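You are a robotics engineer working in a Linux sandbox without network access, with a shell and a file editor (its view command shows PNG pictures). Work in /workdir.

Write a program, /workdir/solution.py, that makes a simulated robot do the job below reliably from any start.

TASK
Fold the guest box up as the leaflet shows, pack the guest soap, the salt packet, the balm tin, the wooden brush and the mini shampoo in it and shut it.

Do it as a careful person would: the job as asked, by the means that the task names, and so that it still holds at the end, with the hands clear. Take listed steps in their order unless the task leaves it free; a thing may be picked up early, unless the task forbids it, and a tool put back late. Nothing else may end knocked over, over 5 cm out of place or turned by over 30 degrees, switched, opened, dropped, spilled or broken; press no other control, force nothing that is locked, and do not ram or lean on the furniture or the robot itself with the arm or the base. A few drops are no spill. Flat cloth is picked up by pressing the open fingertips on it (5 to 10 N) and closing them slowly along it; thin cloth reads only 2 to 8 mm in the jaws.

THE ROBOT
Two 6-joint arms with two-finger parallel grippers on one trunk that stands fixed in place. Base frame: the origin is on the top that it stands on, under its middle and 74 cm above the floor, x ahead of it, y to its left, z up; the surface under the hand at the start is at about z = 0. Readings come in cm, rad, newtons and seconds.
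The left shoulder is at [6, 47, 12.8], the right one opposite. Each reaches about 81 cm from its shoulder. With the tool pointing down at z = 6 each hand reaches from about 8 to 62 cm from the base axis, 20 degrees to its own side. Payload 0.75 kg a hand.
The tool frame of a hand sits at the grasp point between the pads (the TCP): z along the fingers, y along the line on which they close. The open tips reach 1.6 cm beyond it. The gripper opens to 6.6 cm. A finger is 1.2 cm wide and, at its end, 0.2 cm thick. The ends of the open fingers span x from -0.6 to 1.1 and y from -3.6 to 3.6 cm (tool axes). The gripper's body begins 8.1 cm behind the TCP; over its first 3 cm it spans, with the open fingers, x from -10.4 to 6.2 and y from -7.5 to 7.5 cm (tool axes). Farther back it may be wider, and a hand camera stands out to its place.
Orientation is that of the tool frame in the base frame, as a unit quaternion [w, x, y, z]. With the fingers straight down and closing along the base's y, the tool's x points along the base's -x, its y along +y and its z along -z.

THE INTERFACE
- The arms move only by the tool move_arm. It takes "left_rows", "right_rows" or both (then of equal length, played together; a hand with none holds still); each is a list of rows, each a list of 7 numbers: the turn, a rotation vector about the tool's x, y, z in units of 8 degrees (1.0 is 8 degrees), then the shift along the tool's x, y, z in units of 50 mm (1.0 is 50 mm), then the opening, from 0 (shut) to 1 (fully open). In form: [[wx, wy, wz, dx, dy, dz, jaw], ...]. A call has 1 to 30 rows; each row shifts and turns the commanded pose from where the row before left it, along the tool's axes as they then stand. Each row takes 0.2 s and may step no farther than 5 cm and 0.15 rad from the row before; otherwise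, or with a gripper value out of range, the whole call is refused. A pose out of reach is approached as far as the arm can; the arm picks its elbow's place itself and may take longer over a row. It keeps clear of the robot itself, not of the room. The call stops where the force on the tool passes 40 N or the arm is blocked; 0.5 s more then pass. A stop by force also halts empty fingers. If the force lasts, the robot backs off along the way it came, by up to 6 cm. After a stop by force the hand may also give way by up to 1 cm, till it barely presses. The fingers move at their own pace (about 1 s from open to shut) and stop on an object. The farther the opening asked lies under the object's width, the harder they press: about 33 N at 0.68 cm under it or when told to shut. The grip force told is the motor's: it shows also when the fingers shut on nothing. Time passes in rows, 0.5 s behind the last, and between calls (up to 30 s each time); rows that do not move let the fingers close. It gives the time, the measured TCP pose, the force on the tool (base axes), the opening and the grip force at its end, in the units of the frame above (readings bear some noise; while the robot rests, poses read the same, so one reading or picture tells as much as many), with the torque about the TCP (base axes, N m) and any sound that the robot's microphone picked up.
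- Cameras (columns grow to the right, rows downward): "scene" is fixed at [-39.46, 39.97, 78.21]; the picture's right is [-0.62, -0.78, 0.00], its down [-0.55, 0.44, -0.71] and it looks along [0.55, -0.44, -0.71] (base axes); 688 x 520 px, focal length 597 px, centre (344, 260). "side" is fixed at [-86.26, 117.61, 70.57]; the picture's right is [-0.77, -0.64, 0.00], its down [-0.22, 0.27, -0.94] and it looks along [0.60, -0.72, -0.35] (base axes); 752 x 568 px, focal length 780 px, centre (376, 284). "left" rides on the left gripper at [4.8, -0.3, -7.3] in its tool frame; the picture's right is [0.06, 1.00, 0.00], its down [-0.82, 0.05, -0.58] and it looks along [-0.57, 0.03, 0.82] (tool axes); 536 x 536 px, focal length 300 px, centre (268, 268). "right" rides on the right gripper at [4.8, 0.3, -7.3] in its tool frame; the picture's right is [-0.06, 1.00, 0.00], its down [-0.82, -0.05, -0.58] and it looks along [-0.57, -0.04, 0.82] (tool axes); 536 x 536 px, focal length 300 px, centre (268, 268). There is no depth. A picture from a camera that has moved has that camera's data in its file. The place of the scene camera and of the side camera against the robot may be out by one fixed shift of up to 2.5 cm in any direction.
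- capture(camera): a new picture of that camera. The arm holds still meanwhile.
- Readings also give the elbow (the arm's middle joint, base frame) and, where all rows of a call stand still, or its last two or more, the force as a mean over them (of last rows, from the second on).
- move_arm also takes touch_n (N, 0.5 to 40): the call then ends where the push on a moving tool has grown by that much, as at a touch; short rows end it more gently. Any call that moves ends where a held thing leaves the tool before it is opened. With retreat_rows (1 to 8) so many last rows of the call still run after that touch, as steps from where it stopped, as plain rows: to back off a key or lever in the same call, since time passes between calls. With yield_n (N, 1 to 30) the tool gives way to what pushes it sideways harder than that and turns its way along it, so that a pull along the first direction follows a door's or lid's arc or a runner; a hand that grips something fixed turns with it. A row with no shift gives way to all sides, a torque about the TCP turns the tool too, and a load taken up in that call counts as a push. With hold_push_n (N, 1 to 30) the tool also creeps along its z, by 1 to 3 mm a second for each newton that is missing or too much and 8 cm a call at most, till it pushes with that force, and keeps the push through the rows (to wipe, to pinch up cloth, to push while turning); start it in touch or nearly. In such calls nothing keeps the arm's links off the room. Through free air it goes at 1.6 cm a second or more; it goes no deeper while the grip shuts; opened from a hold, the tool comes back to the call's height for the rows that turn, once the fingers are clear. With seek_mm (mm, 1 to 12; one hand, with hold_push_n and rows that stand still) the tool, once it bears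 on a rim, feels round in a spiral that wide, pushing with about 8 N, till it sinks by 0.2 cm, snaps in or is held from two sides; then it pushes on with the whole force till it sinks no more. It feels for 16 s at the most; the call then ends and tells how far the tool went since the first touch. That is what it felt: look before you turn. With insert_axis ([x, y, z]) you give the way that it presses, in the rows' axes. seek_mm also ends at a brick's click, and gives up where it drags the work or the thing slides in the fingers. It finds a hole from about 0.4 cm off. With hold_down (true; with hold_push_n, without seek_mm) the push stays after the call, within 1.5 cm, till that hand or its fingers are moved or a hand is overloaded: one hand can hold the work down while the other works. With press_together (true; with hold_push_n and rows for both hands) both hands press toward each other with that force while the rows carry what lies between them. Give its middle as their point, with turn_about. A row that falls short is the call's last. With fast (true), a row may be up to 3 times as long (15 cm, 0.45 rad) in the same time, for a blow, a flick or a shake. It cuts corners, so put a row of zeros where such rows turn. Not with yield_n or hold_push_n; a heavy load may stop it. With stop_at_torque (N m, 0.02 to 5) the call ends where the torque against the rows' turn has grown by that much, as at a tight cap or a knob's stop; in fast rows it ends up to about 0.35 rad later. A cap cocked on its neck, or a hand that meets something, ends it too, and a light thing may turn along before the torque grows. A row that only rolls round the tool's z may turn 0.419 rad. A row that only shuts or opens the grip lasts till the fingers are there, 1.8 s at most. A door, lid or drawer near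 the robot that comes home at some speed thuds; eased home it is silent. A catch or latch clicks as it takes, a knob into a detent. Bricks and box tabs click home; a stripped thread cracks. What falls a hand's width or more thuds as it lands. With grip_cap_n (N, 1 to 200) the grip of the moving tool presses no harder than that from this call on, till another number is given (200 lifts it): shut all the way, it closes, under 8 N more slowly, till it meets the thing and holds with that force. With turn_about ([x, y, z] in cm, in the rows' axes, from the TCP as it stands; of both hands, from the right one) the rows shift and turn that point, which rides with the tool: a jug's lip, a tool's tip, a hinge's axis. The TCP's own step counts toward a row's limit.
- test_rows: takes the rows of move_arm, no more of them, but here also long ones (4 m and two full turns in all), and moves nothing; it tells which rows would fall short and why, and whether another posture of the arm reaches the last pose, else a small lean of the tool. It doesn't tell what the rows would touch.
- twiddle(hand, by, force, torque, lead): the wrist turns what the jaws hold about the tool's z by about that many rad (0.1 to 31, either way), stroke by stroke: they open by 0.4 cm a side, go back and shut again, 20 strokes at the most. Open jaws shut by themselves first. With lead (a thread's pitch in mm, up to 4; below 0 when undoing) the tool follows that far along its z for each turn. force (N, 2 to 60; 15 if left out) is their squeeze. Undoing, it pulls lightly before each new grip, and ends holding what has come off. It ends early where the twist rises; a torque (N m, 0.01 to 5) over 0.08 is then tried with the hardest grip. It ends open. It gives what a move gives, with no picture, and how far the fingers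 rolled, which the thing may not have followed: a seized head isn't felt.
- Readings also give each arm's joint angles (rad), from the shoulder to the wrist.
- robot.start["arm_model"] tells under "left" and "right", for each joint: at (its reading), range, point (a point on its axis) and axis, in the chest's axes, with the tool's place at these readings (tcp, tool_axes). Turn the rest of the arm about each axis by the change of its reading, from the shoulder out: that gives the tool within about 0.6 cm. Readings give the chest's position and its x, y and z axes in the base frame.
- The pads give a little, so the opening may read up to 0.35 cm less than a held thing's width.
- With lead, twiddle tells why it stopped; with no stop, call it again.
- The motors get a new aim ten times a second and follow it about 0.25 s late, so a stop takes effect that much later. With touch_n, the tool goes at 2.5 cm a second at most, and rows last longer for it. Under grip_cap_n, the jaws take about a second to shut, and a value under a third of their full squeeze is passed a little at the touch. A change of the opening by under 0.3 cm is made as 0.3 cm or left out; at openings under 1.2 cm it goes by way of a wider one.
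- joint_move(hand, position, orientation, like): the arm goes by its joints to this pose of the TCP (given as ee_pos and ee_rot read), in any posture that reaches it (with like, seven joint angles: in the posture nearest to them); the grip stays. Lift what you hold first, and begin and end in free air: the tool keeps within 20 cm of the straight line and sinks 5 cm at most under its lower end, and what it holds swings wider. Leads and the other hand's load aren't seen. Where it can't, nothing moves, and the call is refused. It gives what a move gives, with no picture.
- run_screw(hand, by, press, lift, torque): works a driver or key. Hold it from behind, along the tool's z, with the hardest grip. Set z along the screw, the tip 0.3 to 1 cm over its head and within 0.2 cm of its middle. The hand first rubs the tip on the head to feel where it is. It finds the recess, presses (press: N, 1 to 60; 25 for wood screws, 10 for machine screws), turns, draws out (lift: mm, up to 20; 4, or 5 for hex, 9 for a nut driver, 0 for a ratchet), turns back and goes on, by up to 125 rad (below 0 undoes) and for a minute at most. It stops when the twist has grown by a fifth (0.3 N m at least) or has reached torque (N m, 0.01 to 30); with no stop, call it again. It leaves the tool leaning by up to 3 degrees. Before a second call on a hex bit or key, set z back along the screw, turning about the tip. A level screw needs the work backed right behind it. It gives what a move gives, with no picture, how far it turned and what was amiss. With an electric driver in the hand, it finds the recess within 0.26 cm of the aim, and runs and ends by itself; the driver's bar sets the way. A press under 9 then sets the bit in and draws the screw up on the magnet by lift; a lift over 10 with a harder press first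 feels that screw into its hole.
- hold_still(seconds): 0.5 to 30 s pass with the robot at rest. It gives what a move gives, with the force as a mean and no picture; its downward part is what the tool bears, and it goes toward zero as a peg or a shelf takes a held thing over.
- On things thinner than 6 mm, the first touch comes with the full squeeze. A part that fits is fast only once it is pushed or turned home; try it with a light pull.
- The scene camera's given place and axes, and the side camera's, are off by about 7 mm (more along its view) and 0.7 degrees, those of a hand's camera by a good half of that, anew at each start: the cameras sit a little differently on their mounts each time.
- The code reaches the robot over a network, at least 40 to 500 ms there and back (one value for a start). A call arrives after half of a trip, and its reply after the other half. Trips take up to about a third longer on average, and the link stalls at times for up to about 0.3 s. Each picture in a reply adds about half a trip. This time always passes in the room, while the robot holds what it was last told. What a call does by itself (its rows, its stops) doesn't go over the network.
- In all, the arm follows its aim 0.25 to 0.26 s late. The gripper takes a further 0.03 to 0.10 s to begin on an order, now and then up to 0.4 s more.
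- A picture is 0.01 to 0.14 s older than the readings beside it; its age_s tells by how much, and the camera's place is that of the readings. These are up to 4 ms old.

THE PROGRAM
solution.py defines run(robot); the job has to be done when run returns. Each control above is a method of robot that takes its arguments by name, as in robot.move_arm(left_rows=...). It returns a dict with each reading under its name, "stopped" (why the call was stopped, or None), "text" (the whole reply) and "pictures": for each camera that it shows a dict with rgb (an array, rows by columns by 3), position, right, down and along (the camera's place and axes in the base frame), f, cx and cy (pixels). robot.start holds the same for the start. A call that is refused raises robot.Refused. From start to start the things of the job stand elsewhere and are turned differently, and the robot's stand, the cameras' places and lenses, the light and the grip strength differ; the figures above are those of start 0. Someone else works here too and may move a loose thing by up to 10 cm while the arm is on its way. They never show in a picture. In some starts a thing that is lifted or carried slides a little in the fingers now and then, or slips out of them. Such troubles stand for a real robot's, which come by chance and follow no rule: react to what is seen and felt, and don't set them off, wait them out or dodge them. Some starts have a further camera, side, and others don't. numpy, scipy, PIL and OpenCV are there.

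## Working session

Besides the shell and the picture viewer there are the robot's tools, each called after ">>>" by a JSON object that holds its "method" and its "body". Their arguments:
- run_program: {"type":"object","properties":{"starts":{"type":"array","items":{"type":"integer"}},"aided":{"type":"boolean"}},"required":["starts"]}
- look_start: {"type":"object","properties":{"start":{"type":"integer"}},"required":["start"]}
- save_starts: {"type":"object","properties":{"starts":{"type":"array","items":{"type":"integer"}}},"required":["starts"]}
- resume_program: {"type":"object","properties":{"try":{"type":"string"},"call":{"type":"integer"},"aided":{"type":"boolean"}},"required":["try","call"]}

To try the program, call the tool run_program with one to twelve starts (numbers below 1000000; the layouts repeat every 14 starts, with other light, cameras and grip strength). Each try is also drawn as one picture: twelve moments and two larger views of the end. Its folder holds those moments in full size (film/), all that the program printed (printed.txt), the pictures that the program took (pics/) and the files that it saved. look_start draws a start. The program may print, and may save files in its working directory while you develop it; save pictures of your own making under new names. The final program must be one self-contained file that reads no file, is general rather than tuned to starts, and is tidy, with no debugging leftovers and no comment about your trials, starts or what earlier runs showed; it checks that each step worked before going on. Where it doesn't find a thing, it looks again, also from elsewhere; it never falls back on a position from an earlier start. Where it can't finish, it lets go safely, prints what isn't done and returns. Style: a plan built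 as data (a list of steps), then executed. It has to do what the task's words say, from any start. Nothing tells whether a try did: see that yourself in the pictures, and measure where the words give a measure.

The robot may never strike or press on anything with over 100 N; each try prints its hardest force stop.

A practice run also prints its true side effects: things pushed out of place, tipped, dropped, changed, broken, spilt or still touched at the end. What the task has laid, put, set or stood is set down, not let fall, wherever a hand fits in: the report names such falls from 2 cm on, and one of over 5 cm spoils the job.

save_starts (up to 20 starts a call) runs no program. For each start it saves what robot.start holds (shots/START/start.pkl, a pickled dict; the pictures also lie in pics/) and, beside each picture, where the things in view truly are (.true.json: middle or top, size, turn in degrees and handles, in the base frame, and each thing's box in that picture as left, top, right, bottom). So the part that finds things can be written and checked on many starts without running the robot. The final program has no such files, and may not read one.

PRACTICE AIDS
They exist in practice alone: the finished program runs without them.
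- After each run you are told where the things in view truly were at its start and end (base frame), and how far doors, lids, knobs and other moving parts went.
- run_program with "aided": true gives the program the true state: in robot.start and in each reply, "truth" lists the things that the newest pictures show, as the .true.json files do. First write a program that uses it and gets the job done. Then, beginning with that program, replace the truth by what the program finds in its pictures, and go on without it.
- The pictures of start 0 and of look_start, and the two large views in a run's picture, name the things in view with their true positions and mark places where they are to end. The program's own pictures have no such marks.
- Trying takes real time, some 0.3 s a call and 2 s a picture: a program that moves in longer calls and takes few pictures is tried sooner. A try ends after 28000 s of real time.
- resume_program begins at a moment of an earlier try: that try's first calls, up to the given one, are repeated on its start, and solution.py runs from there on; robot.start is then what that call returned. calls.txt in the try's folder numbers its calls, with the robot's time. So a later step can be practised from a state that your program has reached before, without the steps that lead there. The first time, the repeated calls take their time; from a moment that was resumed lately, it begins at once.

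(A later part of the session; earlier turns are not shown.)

```bash
cd /workdir && cat src/c_model.py src/d_vision.py
```

```text
# ---------------------------------------------------------------- the box

CARD = 0.3
WALL = 5.31                             # from the base's creases to the top of the walls


class Panel:
    """A panel of the flat blank. Its first and last corner lie on the crease that joins it to its parent."""

    def __init__(self, parent, corners, cut):
        self.parent, self.cut = parent, cut     # cut: the corners at which a cut edge begins
        self.corners = np.c_[corners, np.full(len(corners), CARD / 2)]
        middle = (self.corners[0] + self.corners[-1]) / 2
        across = unit(np.cross(self.corners[-1] - self.corners[0], Z))
        outward = across * np.sign((self.corners.mean(0) - middle) @ across)
        self.crease = Pose(middle, turn(Z, heading(outward)))
        self.width = ((self.corners - middle) @ outward).max()


def blank_panels():
    def strip(parent, near, far, cut=(0, 2)):
        return Panel(parent, [near, far, far * vec(-1, 1), near * vec(-1, 1)], cut)

    panels = {"base": strip(None, (9.64, -9.15), (9.64, 9.15), ()),
              "front": strip("base", (9.64, -9.15), (9.64, -14.46)),
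              "rim": strip("front", (9.37, -14.46), (9.37, -15.13)),
              "inner": strip("rim", (9.37, -15.13), (9.08, -20.25), (0, 1, 2)),
              "back": strip("base", (9.64, 9.15), (9.64, 14.48)),
              "lid": strip("back", (9.2, 14.48), (9.2, 31.77), ()),
              "flap": strip("lid", (8.68, 31.77), (7.53, 36.2), (0, 1, 2))}
    for side, mirror in (("right ", vec(1, 1)), ("left ", vec(-1, 1))):
        wall = [(9.64, -8.83), (14.95, -8.83), (14.95, 8.83), (9.64, 8.83)] * mirror
        ear = [(14.76, 8.83), (14.76, 12.8), (13.73, 14.83), (9.9, 14.83), (9.9, 8.83)] * mirror
        wing = [(9.2, 14.99), (10.42, 15.36), (11.81, 16.71), (12.86, 18.32), (13.68, 19.97), (13.68, 29.22),
                (9.2, 31.03)] * mirror
        panels[side + "wall"] = Panel("base", wall, (1,))
        panels[side + "back ear"] = Panel(side + "wall", ear, (0, 1))
        panels[side + "front ear"] = Panel(side + "wall", ear * (1, -1), (0, 1))
        panels[side + "wing"] = Panel("lid", wing, range(6))
    return panels


PANELS = blank_panels()


class Box:
    """The state of the box: the base's place (x, y, yaw) and the angle of each crease."""

    def __init__(self, place, angles=None):
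        self.place = vec(*place)
        self.pose = on_table(*place)
        self.angles = dict.fromkeys(PANELS, 0.0) | (angles or {})
        self.frames = {None: self.pose}

    def frame(self, name):
        """The transform that takes a panel from the flat blank to where it is now."""
        if name not in self.frames:
            panel, angle = PANELS[name], self.angles[name]
            parent = self.frame(panel.parent)
            self.frames[name] = parent @ hinged(panel.crease.p, -panel.crease.R[:, 1], angle) if angle else parent
        return self.frames[name]

    def crease(self, name, shift=(0, 0)):
        """A frame on a panel's crease, shifted from its middle: x points out over the unfolded panel, z up."""
        return self.frame(PANELS[name].parent) @ PANELS[name].crease.shifted((*shift, 0))

    def patches(self, eye):
        """The polygons to be seen from a point, with their colour: 1 for printed faces, 0 for cut edges."""
        faces, edges = [], []
        for name, panel in PANELS.items():
            corners, normal = self.frame(name) @ panel.corners, self.frame(name).R[:, 2]
            skin = normal * np.copysign(CARD / 2, (eye - corners[0]) @ normal)
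            faces.append((corners + skin, 1))
            if normal[2] < 0.8:
                both = np.vstack([corners + skin, corners[::-1] - skin])
                edges += [(both[[k, k + 1, -k - 2, -k - 1]], 0) for k in panel.cut if min(corners[k:k + 2, 2]) > 2]
        return faces + edges


# ---------------------------------------------------------------- pictures

def ramp(values, low, high):
    return np.clip((values - low) / (high - low), 0, 1)


def sample(image, pixels):
    return map_coordinates(image, [pixels[..., 1] - 0.5, pixels[..., 0] - 0.5], order=1, mode="nearest")


class View:
    """A picture, with its camera's pose as far as that is known."""

    def __init__(self, name, picture, arm=None):
        self.name, self.rgb = name, np.asarray(picture["rgb"])
        self.f, self.centre = picture["f"], vec(picture["cx"], picture["cy"])
        given = np.column_stack([picture["right"], picture["down"], picture["along"]])
        self.camera = Pose(picture["position"], Rotation.from_matrix(given).as_matrix())
        if arm is not None:
            self.q, self.camera = arm.q, arm.model.camera(arm.q)
        self.smooth = cv2.GaussianBlur(self.rgb, (0, 0), 0.7).astype(np.float32)
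        red, blue = self.smooth[..., 0], self.smooth[..., 2]
        self.blueness = (blue - red) / (blue + red + 25)
        self.lit = ramp(self.smooth.max(2), 70, 100)        # the robot is dark, and may hide anything
        self.card = ramp(self.blueness, 0.17, 0.27) - ramp(self.blueness, 0.17, 0.07) * self.lit

    def pixels(self, points, camera=None):
        camera = camera or self.camera
        local = (points - camera.p) @ camera.R
        return local[..., :2] / np.maximum(local[..., 2:], 0.5) * self.f + self.centre

    def shows(self, pixels, margin=3):
        size = vec(*self.rgb.shape[1::-1])
        return np.all((pixels > margin) & (pixels < size - margin), axis=-1)

    def silhouette(self, patches):
        mask = np.zeros(self.rgb.shape[:2], np.uint8)
        pixels = ((self.pixels(np.vstack([corners for corners, _ in patches])) - 0.5) * 16).astype(np.int32)
        for corners, colour in patches:
            cv2.fillConvexPoly(mask, pixels[:len(corners)], colour, shift=4)
            pixels = pixels[len(corners):]
        return mask

    def support(self, patches, evidence):
        """The sum of the evidence (1 for, -1 against) over the pixels that the patches cover."""
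        mask = self.silhouette(patches)
        return cv2.mean(evidence, mask)[0] * cv2.countNonZero(mask)


def climb(score, guess, spread, rounds=18):
    """Find where the score is highest, by a cloud of trials that moves and shrinks toward its best."""
    random = np.random.default_rng(0)
    mean, covariance = vec(*guess), np.diag(np.square(spread))
    for _ in range(rounds):
        trials = random.multivariate_normal(mean, covariance, 16 + 6 * len(mean))
        best = trials[np.argsort([-score(trial) for trial in trials])[:len(trials) // 4]]
        covariance = 0.5 * covariance + 0.5 * (best - mean).T @ (best - mean) / len(best)
        mean = best.mean(0)
    return mean


def box_support(views, box):
    return sum(view.support(box.patches(view.camera.p), view.card) for view in views)


def fit_box(views, box, ranges=None, spread=1.5, rounds=18):
    """Fit the box's place to the views, and those of its angles for which a range is given."""
    ranges = ranges or {}
    low, high = np.reshape(list(ranges.values()), (-1, 2)).T

    def state(x):
        return Box(x[:3], box.angles | dict(zip(ranges, np.clip(x[3:], low, high) if len(x) > 3 else ())))

    def score(x):
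        return box_support(views, state(x))

    box = state(climb(score, box.place, vec(1, 1, 3) * spread, rounds))
    for name, (first, last) in ranges.items():
        box = max((Box(box.place, box.angles | {name: angle}) for angle in np.arange(first, last + 1, 1.5)),
                  key=lambda trial: box_support(views, trial))
    if ranges:
        box = state(climb(score, [*box.place, *map(box.angles.get, ranges)], [0.2, 0.2, 0.6] + [2.5] * len(ranges), 12))
    return box


def find_blank(view):
    """The flat blank's place, from no knowledge but that it lies on the table within the arms' reach."""
    trials = [Box((x, y, yaw)) for x in range(-5, 50, 5) for y in range(-50, 51, 5) for yaw in range(-180, 180, 20)]
    trials.sort(key=lambda trial: -box_support([view], trial))
    return max((fit_box([view], trial, spread=2.5) for trial in trials[:6]), key=lambda box: box_support([view], box))


TABLE = np.array([(-9.5, -64, 0), (59, -64, 0), (59, 60, 0), (-9.5, 60, 0)])
LEAFLET_FACE = np.array([(0, -21, 0), (0, 21, 0), (13.5, 21, 26.5), (13.5, -21, 26.5)])


def paper(view):
    wood = ramp(view.blueness, -0.15, -0.25)
    return (1 - wood) * ramp(view.smooth.min(2), 110, 150) * view.silhouette([(TABLE, 1)]) - wood * view.lit


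def find_leaflet(views):
    """The pose of the leaflet, a tent of white paper, from where its front hides the wood."""
    evidence = {view: paper(view) for view in views}

    def score(x):
        return sum(view.support([(on_table(*x) @ LEAFLET_FACE, 1)], evidence[view]) for view in views)

    guess = max(product(range(15, 50, 3), range(-40, 41, 4), range(-45, 46, 9)), key=score)
    return on_table(*climb(score, guess, (2, 2, 5)))


def leaflet_shape(pose):
    """Spheres on the leaflet's two slopes."""
    section = np.vstack([np.linspace((0, 0, 0), (13.5, 0, 26.5), 11), np.linspace((14, 0, 24), (19.3, 0, 0), 7)])
    points = np.vstack([section + y * Y for y in np.linspace(-21, 21, 15)])
    return np.c_[pose @ points, np.ones(len(points))]


# ---------------------------------------------------------------- calibration on the flat blank

OUTLINE = np.array([
    (0, -20.25), (3.6, -20.25), (3.7, -20.56), (6.9, -20.56), (7.0, -20.25), (9.08, -20.25), (9.37, -15.13),
    (9.37, -14.46), (9.9, -14.83), (13.73, -14.83), (14.76, -12.8), (14.76, -8.83), (14.95, -8.83),
    (14.95, 8.83), (14.76, 8.83), (14.76, 12.8), (13.73, 14.83), (9.9, 14.83), (9.2, 14.99), (10.42, 15.36),
    (11.81, 16.71), (12.86, 18.32), (13.68, 19.97), (13.68, 29.22), (9.24, 31.03), (9.24, 31.77),
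    (8.68, 31.8), (7.53, 36.2), (0, 36.2)])


def outline_samples(spacing=0.5):
    """Points on the flat blank's outline and their outward normals."""
    points, normals = [], []
    for a, b in zip(OUTLINE, OUTLINE[1:]):
        length = np.linalg.norm(b - a)
        count = int(length / spacing) if length > 0.9 else 0
        for k in range(count):
            points.append([*(a + (b - a) * (k + 0.5) / count), CARD])
            normals.append([(b - a)[1] / length, (a - b)[0] / length, 0])
    mirror = vec(-1, 1, 1)
    return np.r_[points, points * mirror], np.r_[normals, normals * mirror]


EDGE, EDGE_NORMALS = outline_samples()


def card_edges(view, pixels, normals, span):
    """Near each pixel, along its normal, the place where the card ends, and whether there is one."""
    steps = np.arange(-span, span + 0.1, 0.5)
    profile = sample(view.blueness, pixels[:, None] + normals[:, None] * steps[:, None])
    drop = profile[:, :-2] - profile[:, 2:]
    peak = drop.max(1)
    near = abs(np.arange(drop.shape[1]) - drop.argmax(1)[:, None]) < 4
    weight = np.clip(drop - peak[:, None] / 2, 0, None) * near
    edges = pixels + normals * (weight @ steps[1:-1] / (weight.sum(1) + 1e-9) + 0.8)[:, None]
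    found = (view.shows(pixels, span) & (peak > 0.08) & (sample(view.card, edges - 3.5 * normals) > 0.5)
             & (sample(view.card, edges + 4 * normals) < -0.8))
    return edges, found


def match_blank(view, blank):
    """Match the flat blank's outline in a view. Gives the outline's points, their pixels and normals."""
    camera = fit_box([view], blank, spread=2.5).pose.inverse() @ view.camera

    def moved(x):
        return Pose(camera.p + x[:3], from_rotvec(x[3:] / 30) @ camera.R)

    x = np.zeros(6)
    for span in (10, 6, 4, 3):
        points = EDGE.copy()
        points[((moved(x).p - EDGE) * EDGE_NORMALS).sum(1) > 0, 2] = 0.18
        pixels = view.pixels(points, moved(x))
        along = view.pixels(points + 0.05 * np.cross(EDGE_NORMALS, Z), moved(x)) - pixels
        normals = np.c_[along[:, 1], -along[:, 0]] / (np.linalg.norm(along, axis=1)[:, None] + 1e-9)
        edges, found = card_edges(view, pixels, normals, span)
        if found.sum() < 50:
            return None
        points, edges, normals = points[found], edges[found], normals[found]
        fit = least_squares(lambda x: np.r_[((view.pixels(points, moved(x)) - edges) * normals).sum(1), 0.25 * x],
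                            x, loss="soft_l1", f_scale=0.7)
        x = fit.x
    good = abs(fit.fun[:-6]) < 1.0
    return (points[good], edges[good], normals[good]) if good.mean() > 0.7 else None


def outline_misfit(view, camera, match):
    points, edges, normals = match
    return ((view.pixels(points, camera) - edges) * normals).sum(1) / 2


FINGER_CORNERS = np.array([(0.5, -3.34, 0), (0.5, 3.34, 0)])


def fingertip_pixels(views):
    """Where the open fingers' near corners lie in a hand camera's pictures."""
    bright = np.max([view.rgb.max(2) for view in views], axis=0).astype(np.float32)
    bright = cv2.resize(cv2.GaussianBlur(bright, (0, 0), 0.6), None, fx=3, fy=3, interpolation=cv2.INTER_CUBIC)
    rows, columns = np.nonzero(cv2.morphologyEx((bright < 100).astype(np.uint8), cv2.MORPH_OPEN, np.ones((3, 3))))
    dark = (np.c_[columns, rows] + 0.5) / 3
    corners = []
    for side, expected in zip((1, -1), views[0].pixels(FINGER_CORNERS, MOUNT[views[0].name])):
        near = dark[np.linalg.norm(dark - expected, axis=1) < 85]
        if len(near) == 0:
            raise Failure("the fingertips do not show in the hand's pictures")
        corners.append(near[np.argmax(near @ vec(0.55 * side, -0.83))] + vec(0.4 * side, -0.6))
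    return np.array(corners)


def fit_calibration(surveys, models):
    """Fit the arms' errors and the blank's places to surveys: pairs of a place and a list of (view, match)."""
    own = {hand: [view for _, seen in surveys for view, _ in seen if view.name == hand] for hand in HANDS}
    tips = {hand: fingertip_pixels(views) for hand, views in own.items() if views}
    count = 3 * len(surveys)

    def unpack(x):
        errors = x[count:].reshape(-1, 18) * ERROR_SPREAD
        return x[:count].reshape(-1, 3), {hand: Calibration(hand, e) for hand, e in zip(tips, errors)}

    def misfit(x):
        places, fitted = unpack(x)
        outlines = [outline_misfit(view, on_table(*place).inverse() @ fitted[view.name].camera(view.q), match)
                    for place, (_, seen) in zip(places, surveys) for view, match in seen]
        fingers = [(own[hand][0].pixels(FINGER_CORNERS, fitted[hand].mount) - tips[hand]).ravel() for hand in tips]
        return np.concatenate([x[count:], *outlines, *fingers])

    start = np.concatenate([place for place, _ in surveys] + [models[hand].values / ERROR_SPREAD for hand in tips])
    return unpack(least_squares(misfit, start, loss="soft_l1", f_scale=2, max_nfev=25).x)


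def fit_camera(view, blank, match):
    """A fixed camera's pose from its picture of the flat blank."""
    def moved(x):
        return Pose(view.camera.p + 1.5 * x[:3], from_rotvec(np.radians(0.7) * x[3:]) @ view.camera.R)

    def misfit(x):
        return np.r_[x, outline_misfit(view, blank.pose.inverse() @ moved(x), match)]

    return moved(least_squares(misfit, np.zeros(6), loss="soft_l1", f_scale=2).x)


def looking(hand, place, target, top):
    """The fingertip pose at which the hand's camera, at a place, sees a target between the fingertips."""
    along = unit(vec(*target) - place)
    right = unit(np.cross(along, top))
    camera = Pose(place, np.column_stack([right, np.cross(along, right), along]) @ turn(X, -12))
    return camera @ MOUNT[hand].inverse()
```

```bash
cd /workdir && cat src/e_job.py src/g_plan.py dev/dbg.py dev/mk dev/lg
```

```text
# ---------------------------------------------------------------- the robot and what it knows

PARKED = {"left": vec(-0.9, -0.55, 1.55, 0, 1.9, 0), "right": vec(0.9, -0.55, 1.55, 0, 1.9, 0)}


class Job:
    def __init__(self, robot):
        self.arms = Arms(robot)
        self.box = None
        self.scene_camera = None
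        self.surveys = []

    def picture(self, name):
        view = View(name, self.arms.robot.capture(camera=name)["pictures"][name], self.arms.arm.get(name))
        if name == "scene" and self.scene_camera:
            view.camera = self.scene_camera
        return view

    def move(self, hand, *way, **options):
        if not self.arms.move({hand: way}, **options):
            raise Failure(f"the {hand} arm was stopped")

    def fly(self, hand, pose, jaw=WAIT):
        self.move(hand, jaw, *self.arms.route(hand, pose))

    def park(self, hand):
        self.fly(hand, self.arms[hand].model.pose(PARKED[hand]))

    def expect_card(self, hand):
        if not 0.08 < self.arms[hand].gap < 1.4:
            raise Failure(f"the {hand} hand missed the card")

    def better_side(self, hand, poses):
        """The side (1 or -1) for the hand's camera on which poses(side) leave the arm the most room."""
        def room(side):
            postures = np.array([self.arms[hand].model.joints(pose) for pose in poses(side)])
            return min(10 * (postures - JOINT_LOW).min(), 10 * (JOINT_HIGH - postures).min(),
                       10 * (3 - abs(np.diff(postures, axis=0)).max()), *(self.arms.clearance(hand, q) for q in postures))

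        return max((1, -1), key=room)

    def view_from(self, hand, place, target, tops=range(0, 360, 20)):
        poses = [looking(hand, place, target, turn(Z, top) @ X) for top in tops]
        self.move(hand, FULL_GAP, *self.arms.route(hand, self.arms.nearest(hand, poses)), WAIT, WAIT)
        return self.picture(hand)

    def look(self, ranges=None, spot=(0, 0), spread=1.5):
        """Measure the box's place, and the angles that ranges names, from over a spot in its frame."""
        target = self.box.pose @ (*spot, 0)
        views = [self.view_from("right", target + 26 * Z, target), self.picture("scene")]
        self.box = fit_box(views, self.box, ranges, spread)

    def assume(self, angles):
        self.box = Box(self.box.place, self.box.angles | angles)


# ---------------------------------------------------------------- the plan

PLAN = [
    ("find the blank", clear_view),
    ("calibrate the right arm", calibrate, {"right": SURVEY["right"][:5]}),
    ("slide the blank to the table's edge", drag_blank),
    ("calibrate both arms", calibrate, {"right": SURVEY["right"][5:], "left": SURVEY["left"]}),
    ("survey", survey_dev),
    ("fold up the first side wall", first_wall),
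    ("tow the blank back onto the table", tow_by_side, FOR_EARS),
    ("start the other side wall", lambda job: start_fold(job, min(("right wall", "left wall"), key=job.box.angles.get))),
    ("stand the right wall up", stand_up, "right wall", 85.5, 156),
    ("stand the left wall up", stand_up, "left wall", 85.5, 156),
    ("hold the blank down", hold_flap),
    ("fold the right back ear in", fold_ear, "right back ear", 87, 156),
    ("fold the left back ear in", fold_ear, "left back ear", 87, 156),
    ("fold the left front ear in", fold_ear, "left front ear", 84, 150),
    ("fold the right front ear in", fold_ear, "right front ear", 84, 150),
    ("let go of the blank", let_go_of_flap),
    ("tow the box out", tow_by_side, FOR_FRONT),
    ("hold the base down", hold_base),
    ("raise the front wall", raise_front),
    ("roll the inner wall over", roll_over),
    ("let go of the base", let_go_of_flap),
    ("lock the front wall", lock_front),
    ("turn the lid out over the table's edge", tow_by_front, (13, -17, 30), (13, -17, 75), (13, -23, 90)),
    ("fold the right wing", fold_overhanging, "right wing", 120, (0, 5)),
    ("stand the right wing up", stand_up, "right wing", 88, 159, (0, -2)),
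    ("tow the box to the left", tow_by_front, (12.5, -15, 90)),
    ("fold the left wing", fold_overhanging, "left wing", 120, (0, 5)),
    ("stand the left wing up", stand_up, "left wing", 88, 159, (0, -2)),
    ("fold the flap", fold_overhanging, "flap", 135, (-4, 0)),
    ("tow the box to the middle", tow_by_front, (14.7, -18.7, 90)),
    ("shut the lid", shut_lid),
]


def run(robot):
    job = Job(robot)
    for name, action, *arguments in PLAN:
        action(job, *arguments)
import pickle, builtins, os, traceback, time, base64, zlib
np.set_printoptions(precision=2,suppress=True,linewidth=220)
_log=open('log.txt','w')
def log(*a): builtins.print(*a,file=_log,flush=True)
def fm(v,n=1): return ' '.join(f'{x:.{n}f}' for x in v)
LOC={'back wall':(0,9.15),'front wall':(0,-9.15),'right side':(9.64,0),'left side':(-9.64,0)}
TN={'right side':'right wall','left side':'left wall','front wall':'front','wall top':'rim','inner wall':'inner','back wall':'back','lid flap':'flap','right lid wing':'right wing','left lid wing':'left wing'}
AB={'right wall':'RS','left wall':'LS','front':'FW','rim':'WT','inner':'IW','back':'BW','lid':'L','flap':'LF','right wing':'RW','left wing':'LW','right back ear':'RBE','left back ear':'LBE','right front ear':'RFE','left front ear':'LFE'}
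class Spy:
    def __init__(s,robot,n=0):
        s.r=robot; s.start=robot.start; s.Refused=robot.Refused; s.n=n; s.T={}; s.seen=set(); s.note(robot.start)
    def note(s,r,fresh=True):
        if fresh: s.seen=set()
        for t in r.get('truth') or []: s.T[t['name']]=t; s.seen.add(t['name'])
    def pose(s):
        t=s.T['guest box']; a=[(0,0)]; b=[t['centre'][:2]]
        for n in s.seen:
            if n[10:] in LOC: a.append(LOC[n[10:]]); b.append(s.T[n]['pivot'][:2])
        if len(a)<3: return vec(*b[0],t['yaw'])
        if 'guest box' not in s.seen: a,b=a[1:],b[1:]
        a=np.array(a)@[1,1j]; b=np.array(b)@[1,1j]; th=np.angle(((b-b.mean())*np.conj(a-a.mean())).sum()); c=b.mean()-a.mean()*np.exp(1j*th)
        return vec(c.real,c.imag,np.degrees(th))
    def angles(s): return {TN.get(n[10:],n[10:]):s.T[n]['now'] for n in sorted(s.seen) if 'now' in s.T[n]}
    def state(s):
        if 'guest box' not in s.T: return ''
        t=s.T['guest box']; A=s.angles(); old=s.__dict__.setdefault('old',{})
        ch=[n for n in A if abs(A[n]-old.get(n,0))>1.2]; old.update({n:A[n] for n in ch})
        return (f"| {fm(s.pose())} "+(f"tilt {t['tilt']} " if t['tilt'] else '') if 'guest box' in s.seen else '| ')+' '.join(f"{AB[n]}={A[n]:.0f}" for n in ch)
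    def __getattr__(s,name):
        def call(**kw):
            try: r=getattr(s.r,name)(**kw)
            except s.r.Refused as e: log('   REFUSED',name,str(e)[:200]); raise
            s.n+=1
            if name=='test_rows': return r
            s.note(r,name!='capture')
            if name!='capture':
                extra=[l for l in r['text'].split('\n') if not l.startswith(('time','left_','right_','chest','left joints','right joints','stops so far'))]
                if extra: log(f'   !! #{s.n}',[e[:170] for e in extra])
            return r
        return call
_move=Arms.move
VERBOSE=[]; FRAME=[Pose()]
def _logged(s,ways,*a,**k):
    ok=_move(s,ways,*a,**k); F=FRAME[0].inverse()
    for i,h in enumerate(ways if VERBOSE or not ok else []):
        A=s[h]
        log(f"  #{s.robot.n} {h[0]} at",fm(F@A.pose.p),'err',fm(F.R@(A.pose.p-A.goal.p)),'F',fm(F.R@A.force,0),'gap',A.gap,round(s.reply[h+'_grasp_force']),s.robot.state() if i==0 else '')
    return ok
Arms.move=_logged
_picture=Job.picture
def _saved(job,name):
    v=_picture(job,name); spy=job.arms.robot
    cv2.imwrite(f'c{spy.n:03d}_{name}.png',v.rgb[...,::-1])
    META[spy.n]=dict(name=name,f=v.f,c=v.centre,p=v.camera.p,R=v.camera.R,q=getattr(v,'q',None),T={n:spy.T[n] for n in spy.seen},all=dict(spy.T),G=GAUGE[0],place=spy.pose() if 'guest box' in spy.T else None,angles=spy.angles(),box=job.box and (job.box.place,job.box.angles))
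    return v
META={}; GAUGE=[vec(0,0,0)]
Job.picture=_saved
def flat(P): return vec(*P.p[:2],heading(P.R[:,0]))
def compare(job):
    spy=job.arms.robot
    if not job.box: return ''
    if 'guest box' not in spy.T: return 'est '+fm(job.box.place)+' '+' '.join(f'{AB[n]}={a:.0f}' for n,a in job.box.angles.items() if abs(a)>1 and not 86<a<93)
    A=spy.angles()
    return 'd '+fm(flat((on_table(*GAUGE[0])@on_table(*spy.pose())).inverse()@job.box.pose),2)+' '+' '.join(f'{AB[n]}{job.box.angles[n]-A[n]:+.0f}' for n in A if abs(job.box.angles[n]-A[n])>1.5)+' '+spy.state()
def plain(o):
    if isinstance(o,Pose): return ('Pose',o.p,o.R)
    if isinstance(o,Box): return ('Box',o.place,o.angles)
    if isinstance(o,dict): return {k:plain(v) for k,v in o.items()}
    return o
def rich(o):
    if isinstance(o,tuple) and len(o) and isinstance(o[0],str) and o[0] in ('Pose','Box'): return globals()[o[0]](*o[1:])
    if isinstance(o,dict): return {k:rich(v) for k,v in o.items()}
    return o
def dump(job):
    return dict(job=plain({k:v for k,v in job.__dict__.items() if k not in ('arms','surveys')}),obst=job.arms.obstacles,G=GAUGE[0],n=job.arms.robot.n,T=job.arms.robot.T,
        arms={h:dict(values=A.model.values,sent=A.sent,wanted=A.wanted,trend=A.trend,jaw=A.jaw,load=None if A.load is UNLOAD else (A.load.force,A.load.point)) for h,A in job.arms.arm.items()})
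def restore(job,d):
    job.__dict__.update(rich(d['job'])); job.arms.obstacles=d['obst']|{'robot':ROBOT_SHAPE}; GAUGE[0]=d['G']; spy=job.arms.robot; spy.n=d['n']
    if spy.T: spy.T=d['T']|spy.T
    for h,a in d['arms'].items():
        A=job.arms[h]; A.model=Calibration(h,a['values']); A.sent,A.wanted,A.trend,A.jaw=a['sent'],a['wanted'],a['trend'],a['jaw']; A.load=UNLOAD if a['load'] is None else Load(*a['load'])
        job.arms.anchor(h)
STATE=None; FIRST=0; LAST=99; LOUD=()
def perform_dev(job,step):
    name,action,*arguments=step; action(job,*arguments)
def run(robot):
    job=Job(Spy(robot)); spy=job.arms.robot; S={}
    if STATE: restore(job,pickle.loads(zlib.decompress(base64.b64decode(STATE))))
    try:
        for k,step in list(enumerate(PLAN))[FIRST:LAST+1]:
            S[k]=pickle.dumps(dump(job)); VERBOSE[:]=[1]*(k in LOUD); t=time.process_time()
            globals().get('perform',perform_dev)(job,step)
            if step[1] is calibrate and 'guest box' in spy.T: GAUGE[0]=flat(job.box.pose@on_table(*spy.pose()).inverse()); log('  gauge',fm(GAUGE[0],2),[len(m[0]) for v,m in job.surveys[-1][1]])
            log(f"{k} #{spy.n} {job.arms.reply['time']:.0f}s {step[0][:26]}:",compare(job))
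        S[k+1]=pickle.dumps(dump(job))
    except Failure as e: log('FAIL',k,step[0],f'#{spy.n}',e,spy.state())
    except Exception: log(traceback.format_exc())
    pickle.dump(S,open('states.pkl','wb')); pickle.dump(META,open('meta.pkl','wb'))
#!/usr/bin/env python3
"""mk [run step] [--last N] [--loud a,b] ; stdin (if -) = extra code"""
import sys,glob,pickle,base64,zlib,argparse,py_compile
p=argparse.ArgumentParser(); p.add_argument('run',nargs='?'); p.add_argument('step',nargs='?',type=int); p.add_argument('--last',type=int,default=99); p.add_argument('--first',type=int); p.add_argument('--loud',default=''); p.add_argument('-x',action='store_true')
a=p.parse_args()
s=''.join(open(f).read() for f in sorted(glob.glob('/workdir/src/*.py')))+open('/workdir/dev/dbg.py').read()+f'LAST={a.last}; LOUD=[{a.loud}]\n'
if a.run:
    b=pickle.load(open(f'/workdir/runs/{a.run}/states.pkl','rb'))[a.step]
    s+=f'FIRST={a.step if a.first is None else a.first}; STATE={base64.b64encode(zlib.compress(b))!r}\n'; print('resume',a.run,'call',pickle.loads(b)['n'])
if a.x: s+=sys.stdin.read()
open('/workdir/solution.py','w').write(s); py_compile.compile('/workdir/solution.py',doraise=True)
#!/bin/bash
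# lg [n folders] [grep pattern]
cd /workdir; d=$(ls -d runs/*/ | sort -V | tail -${1:-1}); for x in $d; do echo $x; cut -c1-240 $x/log.txt | grep -E "${2:-.}"; done
```

```bash
cd /workdir && cat src/f_steps.py
```

```text
# ---------------------------------------------------------------- getting ready

# Camera places and headings of the picture's top for the calibration.
SURVEY = {"right": [((14, -22, 24), -10), ((18, -14, 23), -130), ((12, -6, 25), 110), ((20, -25, 24), 150),
                    ((15, -2, 24), 50), ((4, -26, 24), 170), ((-4, -20, 23), 20), ((2, -16, 23), -100)],
          "left": [((14, 16, 25), 5), ((18, 8, 24), 130), ((13, 0, 25), -110), ((17, -8, 23), 180),
                   ((15, -6, 24), -40), ((6, 22, 25), -150)]}


def note_leaflet(job, *views):
    first = View("scene", job.arms.robot.start["pictures"]["scene"])
    first.camera = job.scene_camera or first.camera
    job.arms.obstacles["leaflet"] = leaflet_shape(find_leaflet([first, *views]))


def clear_view(job):
    note_leaflet(job)
    for hand in HANDS:
        job.arms.anchor(hand)
        job.park(hand)
    job.box = find_blank(job.picture("scene"))


def calibrate(job, viewpoints):
    """Learn the arms' errors and the scene camera's pose from pictures of the flat blank."""
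    seen = []
    for hand, stations in viewpoints.items():
        for place, top in stations:
            target = job.box.pose @ (Y * np.clip(0.7 * (job.box.pose.inverse() @ place)[1], -4, 22))
            if job.arms.free(hand, looking(hand, place, target, turn(Z, top) @ X)):
                view = job.view_from(hand, place, target, [top])
                seen.append((view, match_blank(view, job.box)))
        job.park(hand)
        if sum(view.name == hand and match is not None for view, match in seen) < 2:
            raise Failure(f"the {hand} camera does not see the blank")
    job.surveys.append((job.box.place, [pair for pair in seen if pair[1]]))
    places, models = fit_calibration(job.surveys, {hand: job.arms[hand].model for hand in HANDS})
    for hand, model in models.items():
        job.arms[hand].model = model
    scene = job.picture("scene")
    job.box, match = Box(places[-1]), match_blank(scene, job.box)
    if match is None:
        raise Failure("the scene camera does not see the blank")
    job.scene_camera = scene.camera = fit_camera(scene, job.box, match)
    note_leaflet(job, scene)


def press(job, hand, point, R, force):
    """Press the card on the table with the shut fingers."""
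    touch = Pose(point + Z * (0.23 + 0.5 * abs(R[2, 0]) + 0.2 * abs(R[2, 1])), R)
    job.fly(hand, touch.shifted(9 * Z), 0.0)
    job.move(hand, touch.shifted(Z), touch.shifted(-0.35 * Z), WAIT, WAIT)
    job.move(hand, touch.shifted(Z * (job.arms[hand].pose.p - touch.p)), Load(-force / 2 * Z), Load(-force * Z))


def lift_off(job, hand):
    job.move(hand, Load(-4 * Z), UNLOAD, job.arms[hand].goal.shifted(9 * Z))


OVERHANG = vec(-8.6, -21, 0)            # a crease here has its panel out over the table's rear edge


def rear_wall(box):
    return min(("left wall", "right wall"), key=lambda name: box.crease(name).p[0])


def drag_blank(job):
    """Slide the flat blank under a fingertip till a side wall overhangs the table."""
    for _ in range(5):
        shift = (OVERHANG - job.box.crease(rear_wall(job.box)).p) * (1, 1, 0)
        if np.linalg.norm(shift) < 0.9:
            return
        press(job, "right", job.box.pose @ (5 * Y) + 2 * unit(shift), axes(-Z, -X), 11)
        end = job.arms["right"].goal.shifted(1.1 * shift)
        job.move("right", (end, Load(11 * (0.35 * unit(shift) - Z))), pace=1.0)
        lift_off(job, "right")
        job.park("right")
        job.box = find_blank(job.picture("scene"))
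    raise Failure("the blank does not slide")


# ---------------------------------------------------------------- folding

def leaning(tilt, side):
    """Tool axes in a crease's frame: closing across the crease, leaning outward by tilt."""
    return axes((-sin(tilt), 0, -cos(tilt)), Y * side)


def on_panel(radius, angle, off=0.0):
    """A point in a crease's frame, on a panel folded to this angle; off is toward its outer face."""
    return vec(radius * cos(angle) + off * sin(angle), 0, radius * sin(angle) - off * cos(angle))


class Crease:
    """Fingertip poses at a crease, with the hand's camera on one side."""

    def __init__(self, frame, side):
        self.frame, self.side = frame, side

    def middle(self, point, tilt):
        return self.frame @ Pose(point, leaning(tilt, self.side))

    def inner(self, point, tilt, gap):
        """The pose that has the inner fingertip at a point."""
        return self.middle(point + vec(cos(tilt), 0, -sin(tilt)) * gap / 2, tilt)

    def outer(self, point, tilt, gap):
        return self.inner(point, tilt, -gap)

    def pinch(self, radius, angle, most=90):
        return self.middle(on_panel(radius, angle), min(most, 90 - angle))


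def crease_at(job, name, shift=(0, 0), tilts=(25, 0, -25, -52)):
    frame = job.box.crease(name, shift)
    return Crease(frame, job.better_side("right", lambda side: [Crease(frame, side).pinch(3.5, 90 - t) for t in tilts]))


def measure(job, name, low, high, shift=(0, 0)):
    spot = job.box.pose.inverse() @ job.box.crease(name, shift).p
    job.look({name: (low, high)}, spot[:2] - 2 * unit(spot[:2]))
    return job.box.angles[name]


def fold_overhanging(job, name, upto, shift=(0, 0)):
    """Fold a flat panel that overhangs the table, forking it with one finger under its edge."""
    width, bite, tilt = PANELS[name].width, 1.9, 45
    crease = crease_at(job, name, shift, (tilt, 20, 0, 90 - upto))

    def fork(angle, play=0.0):
        gap = (bite * sin(45 - angle) + CARD) / cos(45 - angle)
        return crease.outer(on_panel(width, angle, CARD / 2) - on_panel(bite, 45), tilt, gap), gap + play

    first, gap = fork(0, 2.0)
    job.fly("right", crease.middle((width, 0, 9), 10), gap)
    job.move("right", crease.middle((width, 0, 2), 30), first, fork(0, 1.0), *map(fork, range(0, 46, 9)), 0.0, WAIT, WAIT)
    job.expect_card("right")
    bend(job, crease, width - bite, 45, upto)
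    job.assume({name: rest_angle(upto)})
    measure(job, name, 0, 110, shift)


def rest_angle(upto):
    """Where a crease comes to rest after it has been held at an angle for some seconds."""
    return 0.62 * upto - 4


def bend(job, crease, radius, start, upto):
    """Turn a pinched panel on to an angle, hold it there while the crease takes its set, and let it go."""
    def tip(angle):
        return crease.outer(on_panel(radius, angle, CARD / 2), -50, 0.8), 0.8

    steepest, end = min(upto, 142), rest_angle(upto) + 10
    push = [(*tip((steepest + upto) / 2), Load(-9 * Z)), tip(upto)] if upto > steepest else []
    job.move("right", *(crease.pinch(radius, angle) for angle in np.linspace(start, steepest, 16)[1:]), *push)
    job.arms.rest(6)
    job.move("right", (*tip(steepest), UNLOAD) if push else WAIT,
             *(crease.pinch(radius, angle) for angle in np.linspace(steepest - 5, end, 9)),
             3.5, WAIT, WAIT, crease.pinch(radius + 2.5, end - 5), crease.pinch(radius + 2.5, end - 5).shifted(5 * Z))


def tow(job, name, grip, *places):
    """Slide the box through some places by a wall. grip is the point where it is taken, in its crease's frame."""
    places = [job.box.place, *places]
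    places[0] = places[0] + Z * 360 * np.round((places[1][2] - places[0][2]) / 360)
    boxes = [Box(place, job.box.angles) for a, b in zip(places, places[1:]) for place in np.linspace(a, b, 12)]

    def grips(side):
        return [Crease(box.crease(name), side).middle(grip, 90 - box.angles[name]) for box in boxes]

    way = grips(job.better_side("right", grips))
    job.fly("right", way[0] @ Pose(-6 * Z), 4.0)
    job.move("right", way[0], 0.0, WAIT, WAIT, WAIT)
    job.expect_card("right")
    job.move("right", *way, WAIT, 4.0, WAIT, WAIT, way[-1] @ Pose(-6 * Z), pace=1.5)
    job.box = boxes[-1]
    job.look()


FOR_EARS, FOR_FRONT = vec(4, -20.5, 6), vec(14.5, -17, 13)


def tow_by_side(job, place):
    name = max(("right wall", "left wall"), key=lambda name: job.box.angles[name] > 45)
    yaw = wrap(job.box.place[2] - 90) + 90
    detour = [(5, -24.5, yaw), (5, -24.5, 40)] if yaw > 60 else []
    tow(job, name, on_panel(3.3, job.box.angles[name]), *detour, place)


def first_wall(job):
    job.look(spot=(job.box.pose.inverse() @ (OVERHANG + 3 * X))[:2])
    fold_overhanging(job, rear_wall(job.box), 135)


def prise(job, name, shift=(0, 0), N=28, capn=15, P=8):
    """Start a flat panel's fold: one fingertip pins the card, the other lifts the panel by its edge."""
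    arm, crease = job.arms["right"], crease_at(job, name, shift)
    width = PANELS[name].width + (PANELS["inner"].width if name == "rim" else 0)
    frame, gap = crease.frame, width + 1.1
    FRAME[0] = frame

    def edge(reach, tilt, z):
        return crease.outer(vec(width + reach, 0, z), tilt, gap)

    job.fly("right", edge(0.7, 7, 9), gap)
    job.move("right", edge(0.7, 7, 1), edge(0.7, 7, -0.3), WAIT)
    job.move("right", edge(0.4, 7, -0.3), edge(0.1, 7, -0.3), edge(-0.2, 7, -0.3), edge(-0.2, 2.4, -0.4), WAIT)
    gap = arm.gap
    pin = (frame.inverse() @ arm.pose).p - X * gap / 2 + Z * 0.12
    inner = arm.pose.R.T @ frame.R @ (-X * gap / 2)
    push = frame.R @ vec(-P, 0, -N)
    job.move("right", crease.inner(pin, 2.4, gap), Load(push, inner / 2), width - 0.8, WAIT, grip_cap_n=capn)
    gap = arm.gap
    pin[0] = (frame.inverse() @ arm.pose).p[0] - gap / 2
    way = [crease.inner(pin - Z * 0.2 * sin(tilt), tilt, gap + tilt / 46 * 0.7) for tilt in range(-2, -47, -4)]
    job.move("right", (way[0], Load(push, inner)), *way[1:], *[WAIT] * 10)
    job.move("right", (way[-1].shifted(0.5 * Z), FULL_GAP, UNLOAD), way[-2].shifted(0.8 * Z), way[5].shifted(1.3 * Z),
             way[5].shifted(3 * Z), way[2].shifted(9 * Z), grip_cap_n=200)


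def start_fold(job, name):
    for shift in (0, 1, -1, 2, -2, 0, 1, -1):
        prise(job, name, (PANELS[name].crease.R @ Y)[:2] * shift)
        if measure(job, name, 0, 60) > 12:
            return
        log("   prise", compare(job))
    raise Failure(f"the {name} does not come up")


def crease_to(job, name, upto, shift=(0, 0)):
    """Take a panel whose fold is started and bend it on."""
    crease, width, angle = crease_at(job, name, shift), PANELS[name].width, job.box.angles[name]
    radius = width - 1.4
    if angle > 58:
        job.fly("right", crease.pinch(radius, angle, 15).shifted(7 * Z), 3.0)
        job.move("right", crease.pinch(radius, angle, 15), 0.0, WAIT, WAIT)
    else:
        beside = vec(width * cos(angle) + 0.6, 0, max(0.1, radius * sin(angle) - 0.8))
        job.fly("right", crease.outer(beside + 8 * Z, 25, 3.6), 3.6)
        job.move("right", crease.outer(beside + 2 * Z, 25, 3.6), crease.outer(beside, 25, 3.6),
                 *((crease.outer(on_panel(radius, a, CARD), 25, gap), gap) for a, gap in np.linspace((angle, 3.6), (65, 0.7), 6)),
                 0.0, WAIT, WAIT, pace=1.5)
    job.expect_card("right")
    bend(job, crease, radius, max(angle, 68), upto)
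    job.assume({name: rest_angle(upto)})
    return measure(job, name, 40, 125, shift)


def stand_up(job, name, least, upto, shift=(0, 0)):
    """Bend a panel ever farther till it rests at an angle or beyond."""
    for _ in range(4):
        missing = least - crease_to(job, name, upto, shift)
        log("   stand", upto, compare(job))
        if missing < 0:
            return
        upto = min(168, upto + 1.5 * missing + 1)
    raise Failure(f"the {name} springs back")


def roll_ear(job, name, upto):
    """Pinch an ear and turn it inward about its upright crease."""
    sx, sy = np.sign(PANELS[name].crease.p[:2])
    hinge = job.box.pose.inverse() @ job.box.frame(PANELS[name].parent) @ vec(sx * 12.99, sy * 8.83, CARD / 2)
    start = job.box.angles[name]

    def pinch(angle):
        return job.box.pose @ hinged(hinge, Z, sx * sy * angle) @ Pose(hinge + 3.87 * sy * Y, axes(-Z, Y * sy))

    first = Pose(pinch(start).p, pinch(max(start, 8)).R)
    out = job.box.pose.R @ X * sx * (start < 8)
    job.fly("right", first.shifted(out + 6 * Z), 4.0)
    job.move("right", first.shifted(out), 2.0, WAIT, (first.shifted(0.6 * out), 1.3), first.shifted(0.3 * out),
             (first, 0.0), WAIT, WAIT)
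    job.expect_card("right")
    job.move("right", *map(pinch, np.arange(upto, start + 8, -6)[::-1]))
    job.arms.rest(6)
    job.move("right", *map(pinch, np.linspace(upto - 6, 96, 10)), 2.4, WAIT, WAIT, pinch(92).shifted(6 * Z))


def fold_ear(job, name, least, upto):
    for _ in range(4):
        roll_ear(job, name, upto)
        job.assume({name: 88})
        missing = least - measure(job, name, 40, 120)
        log("   ear", upto, compare(job))
        if missing < 0:
            return
        upto = min(166, upto + 1.5 * missing + 1)
    raise Failure(f"the {name} springs back")


def hold_flap(job):
    press(job, "left", job.box.pose @ vec(4, 34, 0), axes(-Z, Y - X), 20)


def let_go_of_flap(job):
    lift_off(job, "left")
    job.park("left")


def hold_base(job):
    job.park("right")
    press(job, "left", job.box.pose @ vec(-0.5, 4, 0), axes(-Z * cos(38) - Y * sin(38), Y), 24)


def raise_front(job):
    """Push the inner wall's edge up with a fingertip, take it, and pull the front wall up by it."""
    crease, reach = Crease(job.box.crease("front"), -1), 11.1
    FRAME[0] = crease.frame

    def tip(x, z, tilt=10):
        return crease.outer(vec(x, 0, z), tilt, 4.0)

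    def pinch(front, bent, tilt=30, radius=3.4):
        point = on_panel(WALL, front) + on_panel(0.67, front + bent / 2) + on_panel(radius, front + bent)
        return crease.middle(point, min(tilt, 90 - front - bent))

    job.fly("right", tip(reach + 0.8, 9), 4.0)
    job.move("right", tip(reach + 0.8, 1), tip(reach + 0.8, -0.4), WAIT, tip(reach + 0.4, -0.4), tip(reach - 0.1, -0.4),
             Load(crease.frame.R @ (-11 * X)), WAIT)
    job.move("right", tip(reach - 0.2, 1.0), tip(reach - 0.7, 2.1), tip(reach - 1.5, 2.4, 15))
    job.move("right", (tip(8.6, 2.6, 22), UNLOAD), tip(7.6, 3.0, 30))
    job.move("right", (pinch(10, 46), 2.0), WAIT, (pinch(18, 40), 0.0), WAIT, WAIT)
    job.expect_card("right")
    job.move("right", *(pinch(front, 32 - (front - 30) / 6) for front in range(30, 81, 5)))
    job.arms.rest(4)
    job.move("right", *(pinch(front, 22) for front in range(75, 54, -5)), 3.0, WAIT, WAIT, pinch(55, 22, radius=7))


def roll_over(job):
    """Push the inner wall over the ears and down, then squeeze it against the front wall."""
    crease = Crease(job.box.crease("front"), -1)

    def tip(x, z, tilt=25, gap=2.6):
        return crease.inner(vec(x, 0, z), tilt, gap), gap

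    job.move("right", 2.6, tip(7.5, 12), tip(7.5, 6))
    job.move("right", tip(4, 6.5), tip(1, 7.1), tip(-0.6, 7.1), tip(-1.3, 6.8), pace=1.5)
    job.move("right", tip(-1.8, 6.2), tip(-2.1, 5.5, 25, 2.9), tip(-2.3, 4.8, 25, 3.2), tip(-2.5, 4.1, 20, 3.2),
             tip(-2.7, 3.2, 10, 3.2), tip(-2.8, 2.2, 0, 3.2), tip(-2.9, 0.9, 0, 3.2), WAIT, pace=1.0)
    job.move("right", tip(-2.3, 1.1, 0, 2.5), WAIT, tip(-1.8, 1.2, 0, 2.0), WAIT, tip(-1.3, 1.3, 0, 1.4), WAIT,
             tip(-0.33, 1.3, 0, 0.0), WAIT, WAIT, WAIT)
    job.move("right", tip(-0.33, 0.8, 0, 0.0), WAIT, WAIT)
    job.move("right", 5.0, WAIT, WAIT, WAIT, crease.middle((-0.33, 0, 9), 0))


def lock_front(job):
    """Press on the front wall's top till its tabs click into the base."""
    top = job.box.pose @ Pose((0, -8.7, 5.75), axes(-Z, Y))
    job.fly("right", top.shifted(3 * Z), 3.0)
    job.move("right", top.shifted(0.6 * Z), top.shifted(-0.2 * Z), WAIT, Load(-10 * Z), WAIT, Load(-20 * Z), WAIT, Load(-28 * Z), WAIT)
    job.arms.rest(4)
    job.move("right", UNLOAD, top.shifted(8 * Z))
    job.assume(dict.fromkeys(("front", "rim", "inner", "left wall", "right wall", "left front ear", "right front ear"), 90))
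    if measure(job, "front", 40, 95) < 84:
        raise Failure("the front wall does not stay up")
    job.assume({"front": 90})


def tow_by_front(job, *places):
    tow(job, "front", vec(-0.33, 0, 2.8), *places)


def shut_lid(job):
    box, gap = job.box.pose, 6.5
    FRAME[0] = box
    crease = Crease(job.box.crease("back", (-1, 0)), 1)
    steady = box @ Pose((3.0, -8.82, 3.2), axes(-Z * cos(40) - X * sin(40), X))

    def under(angle):
        tilt = min(157 - angle, 50)
        back = min(angle * 0.8 if angle < 50 else angle - 10, 90)
        tip = on_panel(5.33, back) + on_panel(17.44, angle, 0.15) - on_panel(2.2, max(angle, 90 - tilt))
        return crease.outer(tip, tilt, gap)

    def over(angle, out, down):
        slope = angle + np.degrees(np.arcsin((down + 0.2) / gap))
        return crease.inner(5.33 * Z + on_panel(17.29 + out, angle, -down), 180 - slope, gap)

    job.fly("right", crease.outer(vec(27.5, 0, 9), 20, gap), gap)
    job.fly("left", steady.shifted(7 * Z), 4.0)
    job.move("left", steady, 0.0, WAIT, WAIT)
    job.move("right", crease.outer(vec(27.5, 0, 2), 40, gap), crease.outer(vec(24.5, 0, -1), 50, gap), *map(under, range(0, 121, 5)))
    touch = 0.15 + 2.3 / np.tan(np.radians(job.box.angles["flap"]))
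    job.move("right", over(122, 3, 2.3), over(122, touch - 0.4, 2.3), pace=1.0)
    job.arms.rest(4)
    job.move("left", 3.0, WAIT, WAIT, steady @ Pose(-12 * Z))
    job.move("right", *(over(angle, touch - (156 - angle) / 80, 2.3) for angle in range(124, 157, 4)))
    along, back = -Z * cos(30) - X * sin(30), box.R @ Y
    stop = box @ Pose((-1, 10.6, 4.2), axes(along, Y))
    way = [box @ Pose(p, axes(along, Y)) for p in ((21, -4, 12), (17, 4, 10), (10, 6, 8.5), (6, 9.5, 7.5), (1, 11.6, 6))]
    job.move("left", 0.0, *way, stop.shifted(0.8 * back), stop, WAIT)
    for out, force in ((0.8, 0), (0.1, 3), (-0.5, 5)):
        job.arms.move({"right": [over(156, out + 0.3, 2.3), (over(156, out, 2.3), Load(force * back)), WAIT],
                       "left": [Load(-force * back)]})
    for angle in (162, 167, 171):
        job.move("right", over(angle - 2, -0.5, 2.3), over(angle, -0.5, 2.3), WAIT)
    job.arms.move({"right": [(over(171, 0.6, 2.2), UNLOAD), over(172, 0.8, 1.5), WAIT], "left": [UNLOAD]})
    job.move("left", stop.shifted(0.8 * back), *way[:0:-1])
    job.move("right", over(174, 0.7, 0.8), over(177, 0.7, 0.0), WAIT)
    job.move("right", over(180, 0.7, -0.2), over(181, 0.7, -0.4), WAIT)
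    job.move("right", over(182, 0.7, -0.6), WAIT)
    job.arms.rest(8)
    job.move("right", job.arms["right"].goal.shifted(12 * Z))
    job.park("left")
    job.assume({"back": 90, "lid": 90, "flap": 88})
    job.look({"lid": (40, 95)})
    job.park("right")


def survey_dev(job):
    for hand, side in (("left", 1), ("right", -1)):
        for place, target in (((16, 25, 40), (16, 22, 0)), ((32, 36, 38), (38, 36, 0))):
            job.view_from(hand, vec(*place) * (1, side, 1), vec(*target) * (1, side, 1))
        for n in (("salt packet", "wooden brush", "mini shampoo") if side > 0 else ("guest soap", "balm tin")):
            if n in job.arms.robot.T:
                p = vec(*job.arms.robot.T[n]["centre"])
                try:
                    job.view_from(hand, p + 23 * Z + 3 * unit(vec(22, 25 * side, 0) - p), p)
                except Failure as e:
                    log(n, e)
        job.park(hand)
```

```bash
cd /workdir && for s in 1 3 4; do echo == $s; cut -c1-170 runs/092_start$s/log.txt | tail -n +8; done
```

```text
== 1
5 #102 285s fold up the first side wal: d 0.04 0.25 0.22  | 0.5 -21.9 174.4 RS=79
6 #110 315s tow the blank back onto th: d -0.00 -0.02 0.14  | 3.2 -20.7 7.8 
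  #111 r at 2.7 -0.1 9.3 err -0.1 -0.1 -0.0 F 1 -3 0 gap 6.58 0 | 3.2 -20.7 7.8 
  #112 r at 2.9 -0.1 0.3 err 0.1 -0.1 0.2 F -1 -0 1 gap 6.58 0 | 3.2 -20.7 7.8 
  #113 r at 2.0 -0.1 0.1 err 0.1 -0.1 0.3 F 1 -1 6 gap 6.61 0 | 3.3 -20.7 8.1 
  #114 r at 1.7 0.0 0.0 err -0.2 0.1 -0.0 F 7 1 24 gap 6.55 12 | 3.5 -20.7 8.3 
  #115 r at -0.1 0.2 1.8 err -0.5 0.3 -0.6 F 3 3 12 gap 4.35 0 | 4.0 -20.6 9.3 LS=11
  #116 r at 1.5 -0.2 9.8 err -0.1 -0.2 0.0 F -0 0 -2 gap 6.55 0 | 4.5 -20.3 8.4 
  #117 r at -2.5 -0.5 16.0 err -0.1 -0.1 0.1 F -0 3 -1 gap 6.55 0 | 4.5 -20.3 8.4 
7 #119 340s start the other side wall: d 0.05 0.04 0.39 LS+3 | 4.5 -20.3 8.4 
   stand 156 d 0.02 -0.09 0.24 LS+3 RBE+12 RFE+11 | 3.8 -20.3 7.5 RBE=-12 RFE=-11 RS=88
8 #127 367s stand the right wall up: d 0.02 -0.09 0.24 LS+3 RBE+12 RFE+11 | 3.8 -20.3 7.5 
FAIL 9 stand the left wall up #129 the right hand missed the card | 5.3 -19.8 8.6 
== 3
5 #79 221s fold up the first side wal: d -0.03 -0.14 -0.54  | 1.7 -19.2 9.2 LS=79
6 #85 238s tow the blank back onto th: d -0.08 -0.11 -0.60  | 4.4 -19.9 7.5 
  #86 r at 2.7 0.1 9.3 err -0.1 0.1 -0.1 F 2 3 0 gap 6.57 0 | 4.4 -19.9 7.5 
  #87 r at 2.9 0.2 0.2 err 0.0 0.2 0.1 F 0 0 9 gap 6.55 0 | 4.4 -19.9 7.5 
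  #88 r at 2.2 0.3 -0.1 err 0.3 0.3 0.2 F 5 1 6 gap 6.53 0 | 4.4 -19.9 7.5 
  #89 r at 2.1 0.3 -0.1 err -0.2 0.0 -0.0 F 8 -1 30 gap 6.28 13 | 4.4 -19.9 7.5 
   !! #90 ['stopped in row 9 (right hand): the force on the tool passed its limit at 40 N (the readings are from after the stop); the commanded pose is now the measured o
  #90 r at 1.6 0.1 1.4 err 0.0 0.0 0.0 F 1 -1 4 gap 5.82 0 | 3.7 -20.0 6.9 RS=11
FAIL 7 start the other side wall #90 the right arm was stopped | 3.7 -20.0 6.9 
== 4
5 #79 236s fold up the first side wal: d 0.05 -0.04 -0.30  | 1.5 -19.7 9.3 LS=78
6 #85 252s tow the blank back onto th: d 0.01 -0.01 -0.25  | 4.0 -20.6 6.4 
  #86 r at 2.7 -0.1 9.3 err -0.1 -0.1 -0.1 F 2 3 0 gap 6.58 0 | 4.0 -20.6 6.4 
  #87 r at 3.0 -0.0 0.3 err 0.2 -0.0 0.2 F -0 -1 13 gap 6.54 0 | 4.0 -20.6 6.4 
  #88 r at 2.3 0.1 -0.0 err 0.4 0.1 0.3 F 5 2 5 gap 6.55 0 | 3.9 -20.5 6.4 
  #89 r at 2.2 -0.2 -0.0 err -0.1 -0.2 -0.0 F 8 -0 31 gap 6.17 14 | 4.0 -20.5 6.4 
  #90 r at 0.6 -0.3 1.8 err -0.4 -0.4 -0.4 F 4 4 17 gap 4.3 0 | 3.2 -20.6 5.3 RS=12
  #91 r at 2.0 -0.0 9.5 err -0.0 -0.1 -0.2 F -0 1 -2 gap 6.6 0 | 2.6 -20.4 5.8 
  #92 r at -2.1 0.5 15.9 err 0.1 -0.1 0.0 F -1 -3 -1 gap 6.6 0 | 2.6 -20.4 5.8 
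   prise d -0.00 -0.07 0.03 RS-6 | 2.6 -20.4 5.8 
  #95 r at 3.0 0.0 9.3 err 0.1 0.0 -0.1 F 1 2 1 gap 6.6 0 | 2.6 -20.4 5.8 
  #96 r at 2.9 -0.1 0.3 err 0.0 -0.1 0.2 F 1 -2 9 gap 6.6 0 | 2.6 -20.4 5.8 
  #97 r at 2.2 -0.0 -0.0 err 0.3 -0.0 0.2 F 4 1 4 gap 6.6 0 | 2.5 -20.4 5.8 
  #98 r at 2.1 -0.2 -0.0 err -0.1 -0.2 0.0 F 9 0 25 gap 5.96 14 | 2.6 -20.4 5.9 
   !! #99 ['stopped in row 11 (right hand): the force on the tool passed its limit at 40 N (the readings are from after the stop); the commanded pose is now the measured 
  #99 r at 1.5 -0.4 1.7 err 0.0 0.0 0.0 F 2 -1 11 gap 5.78 0 | 1.8 -20.6 4.9 RS=20
FAIL 7 start the other side wall #99 the right arm was stopped | 1.8 -20.6 4.9 
```

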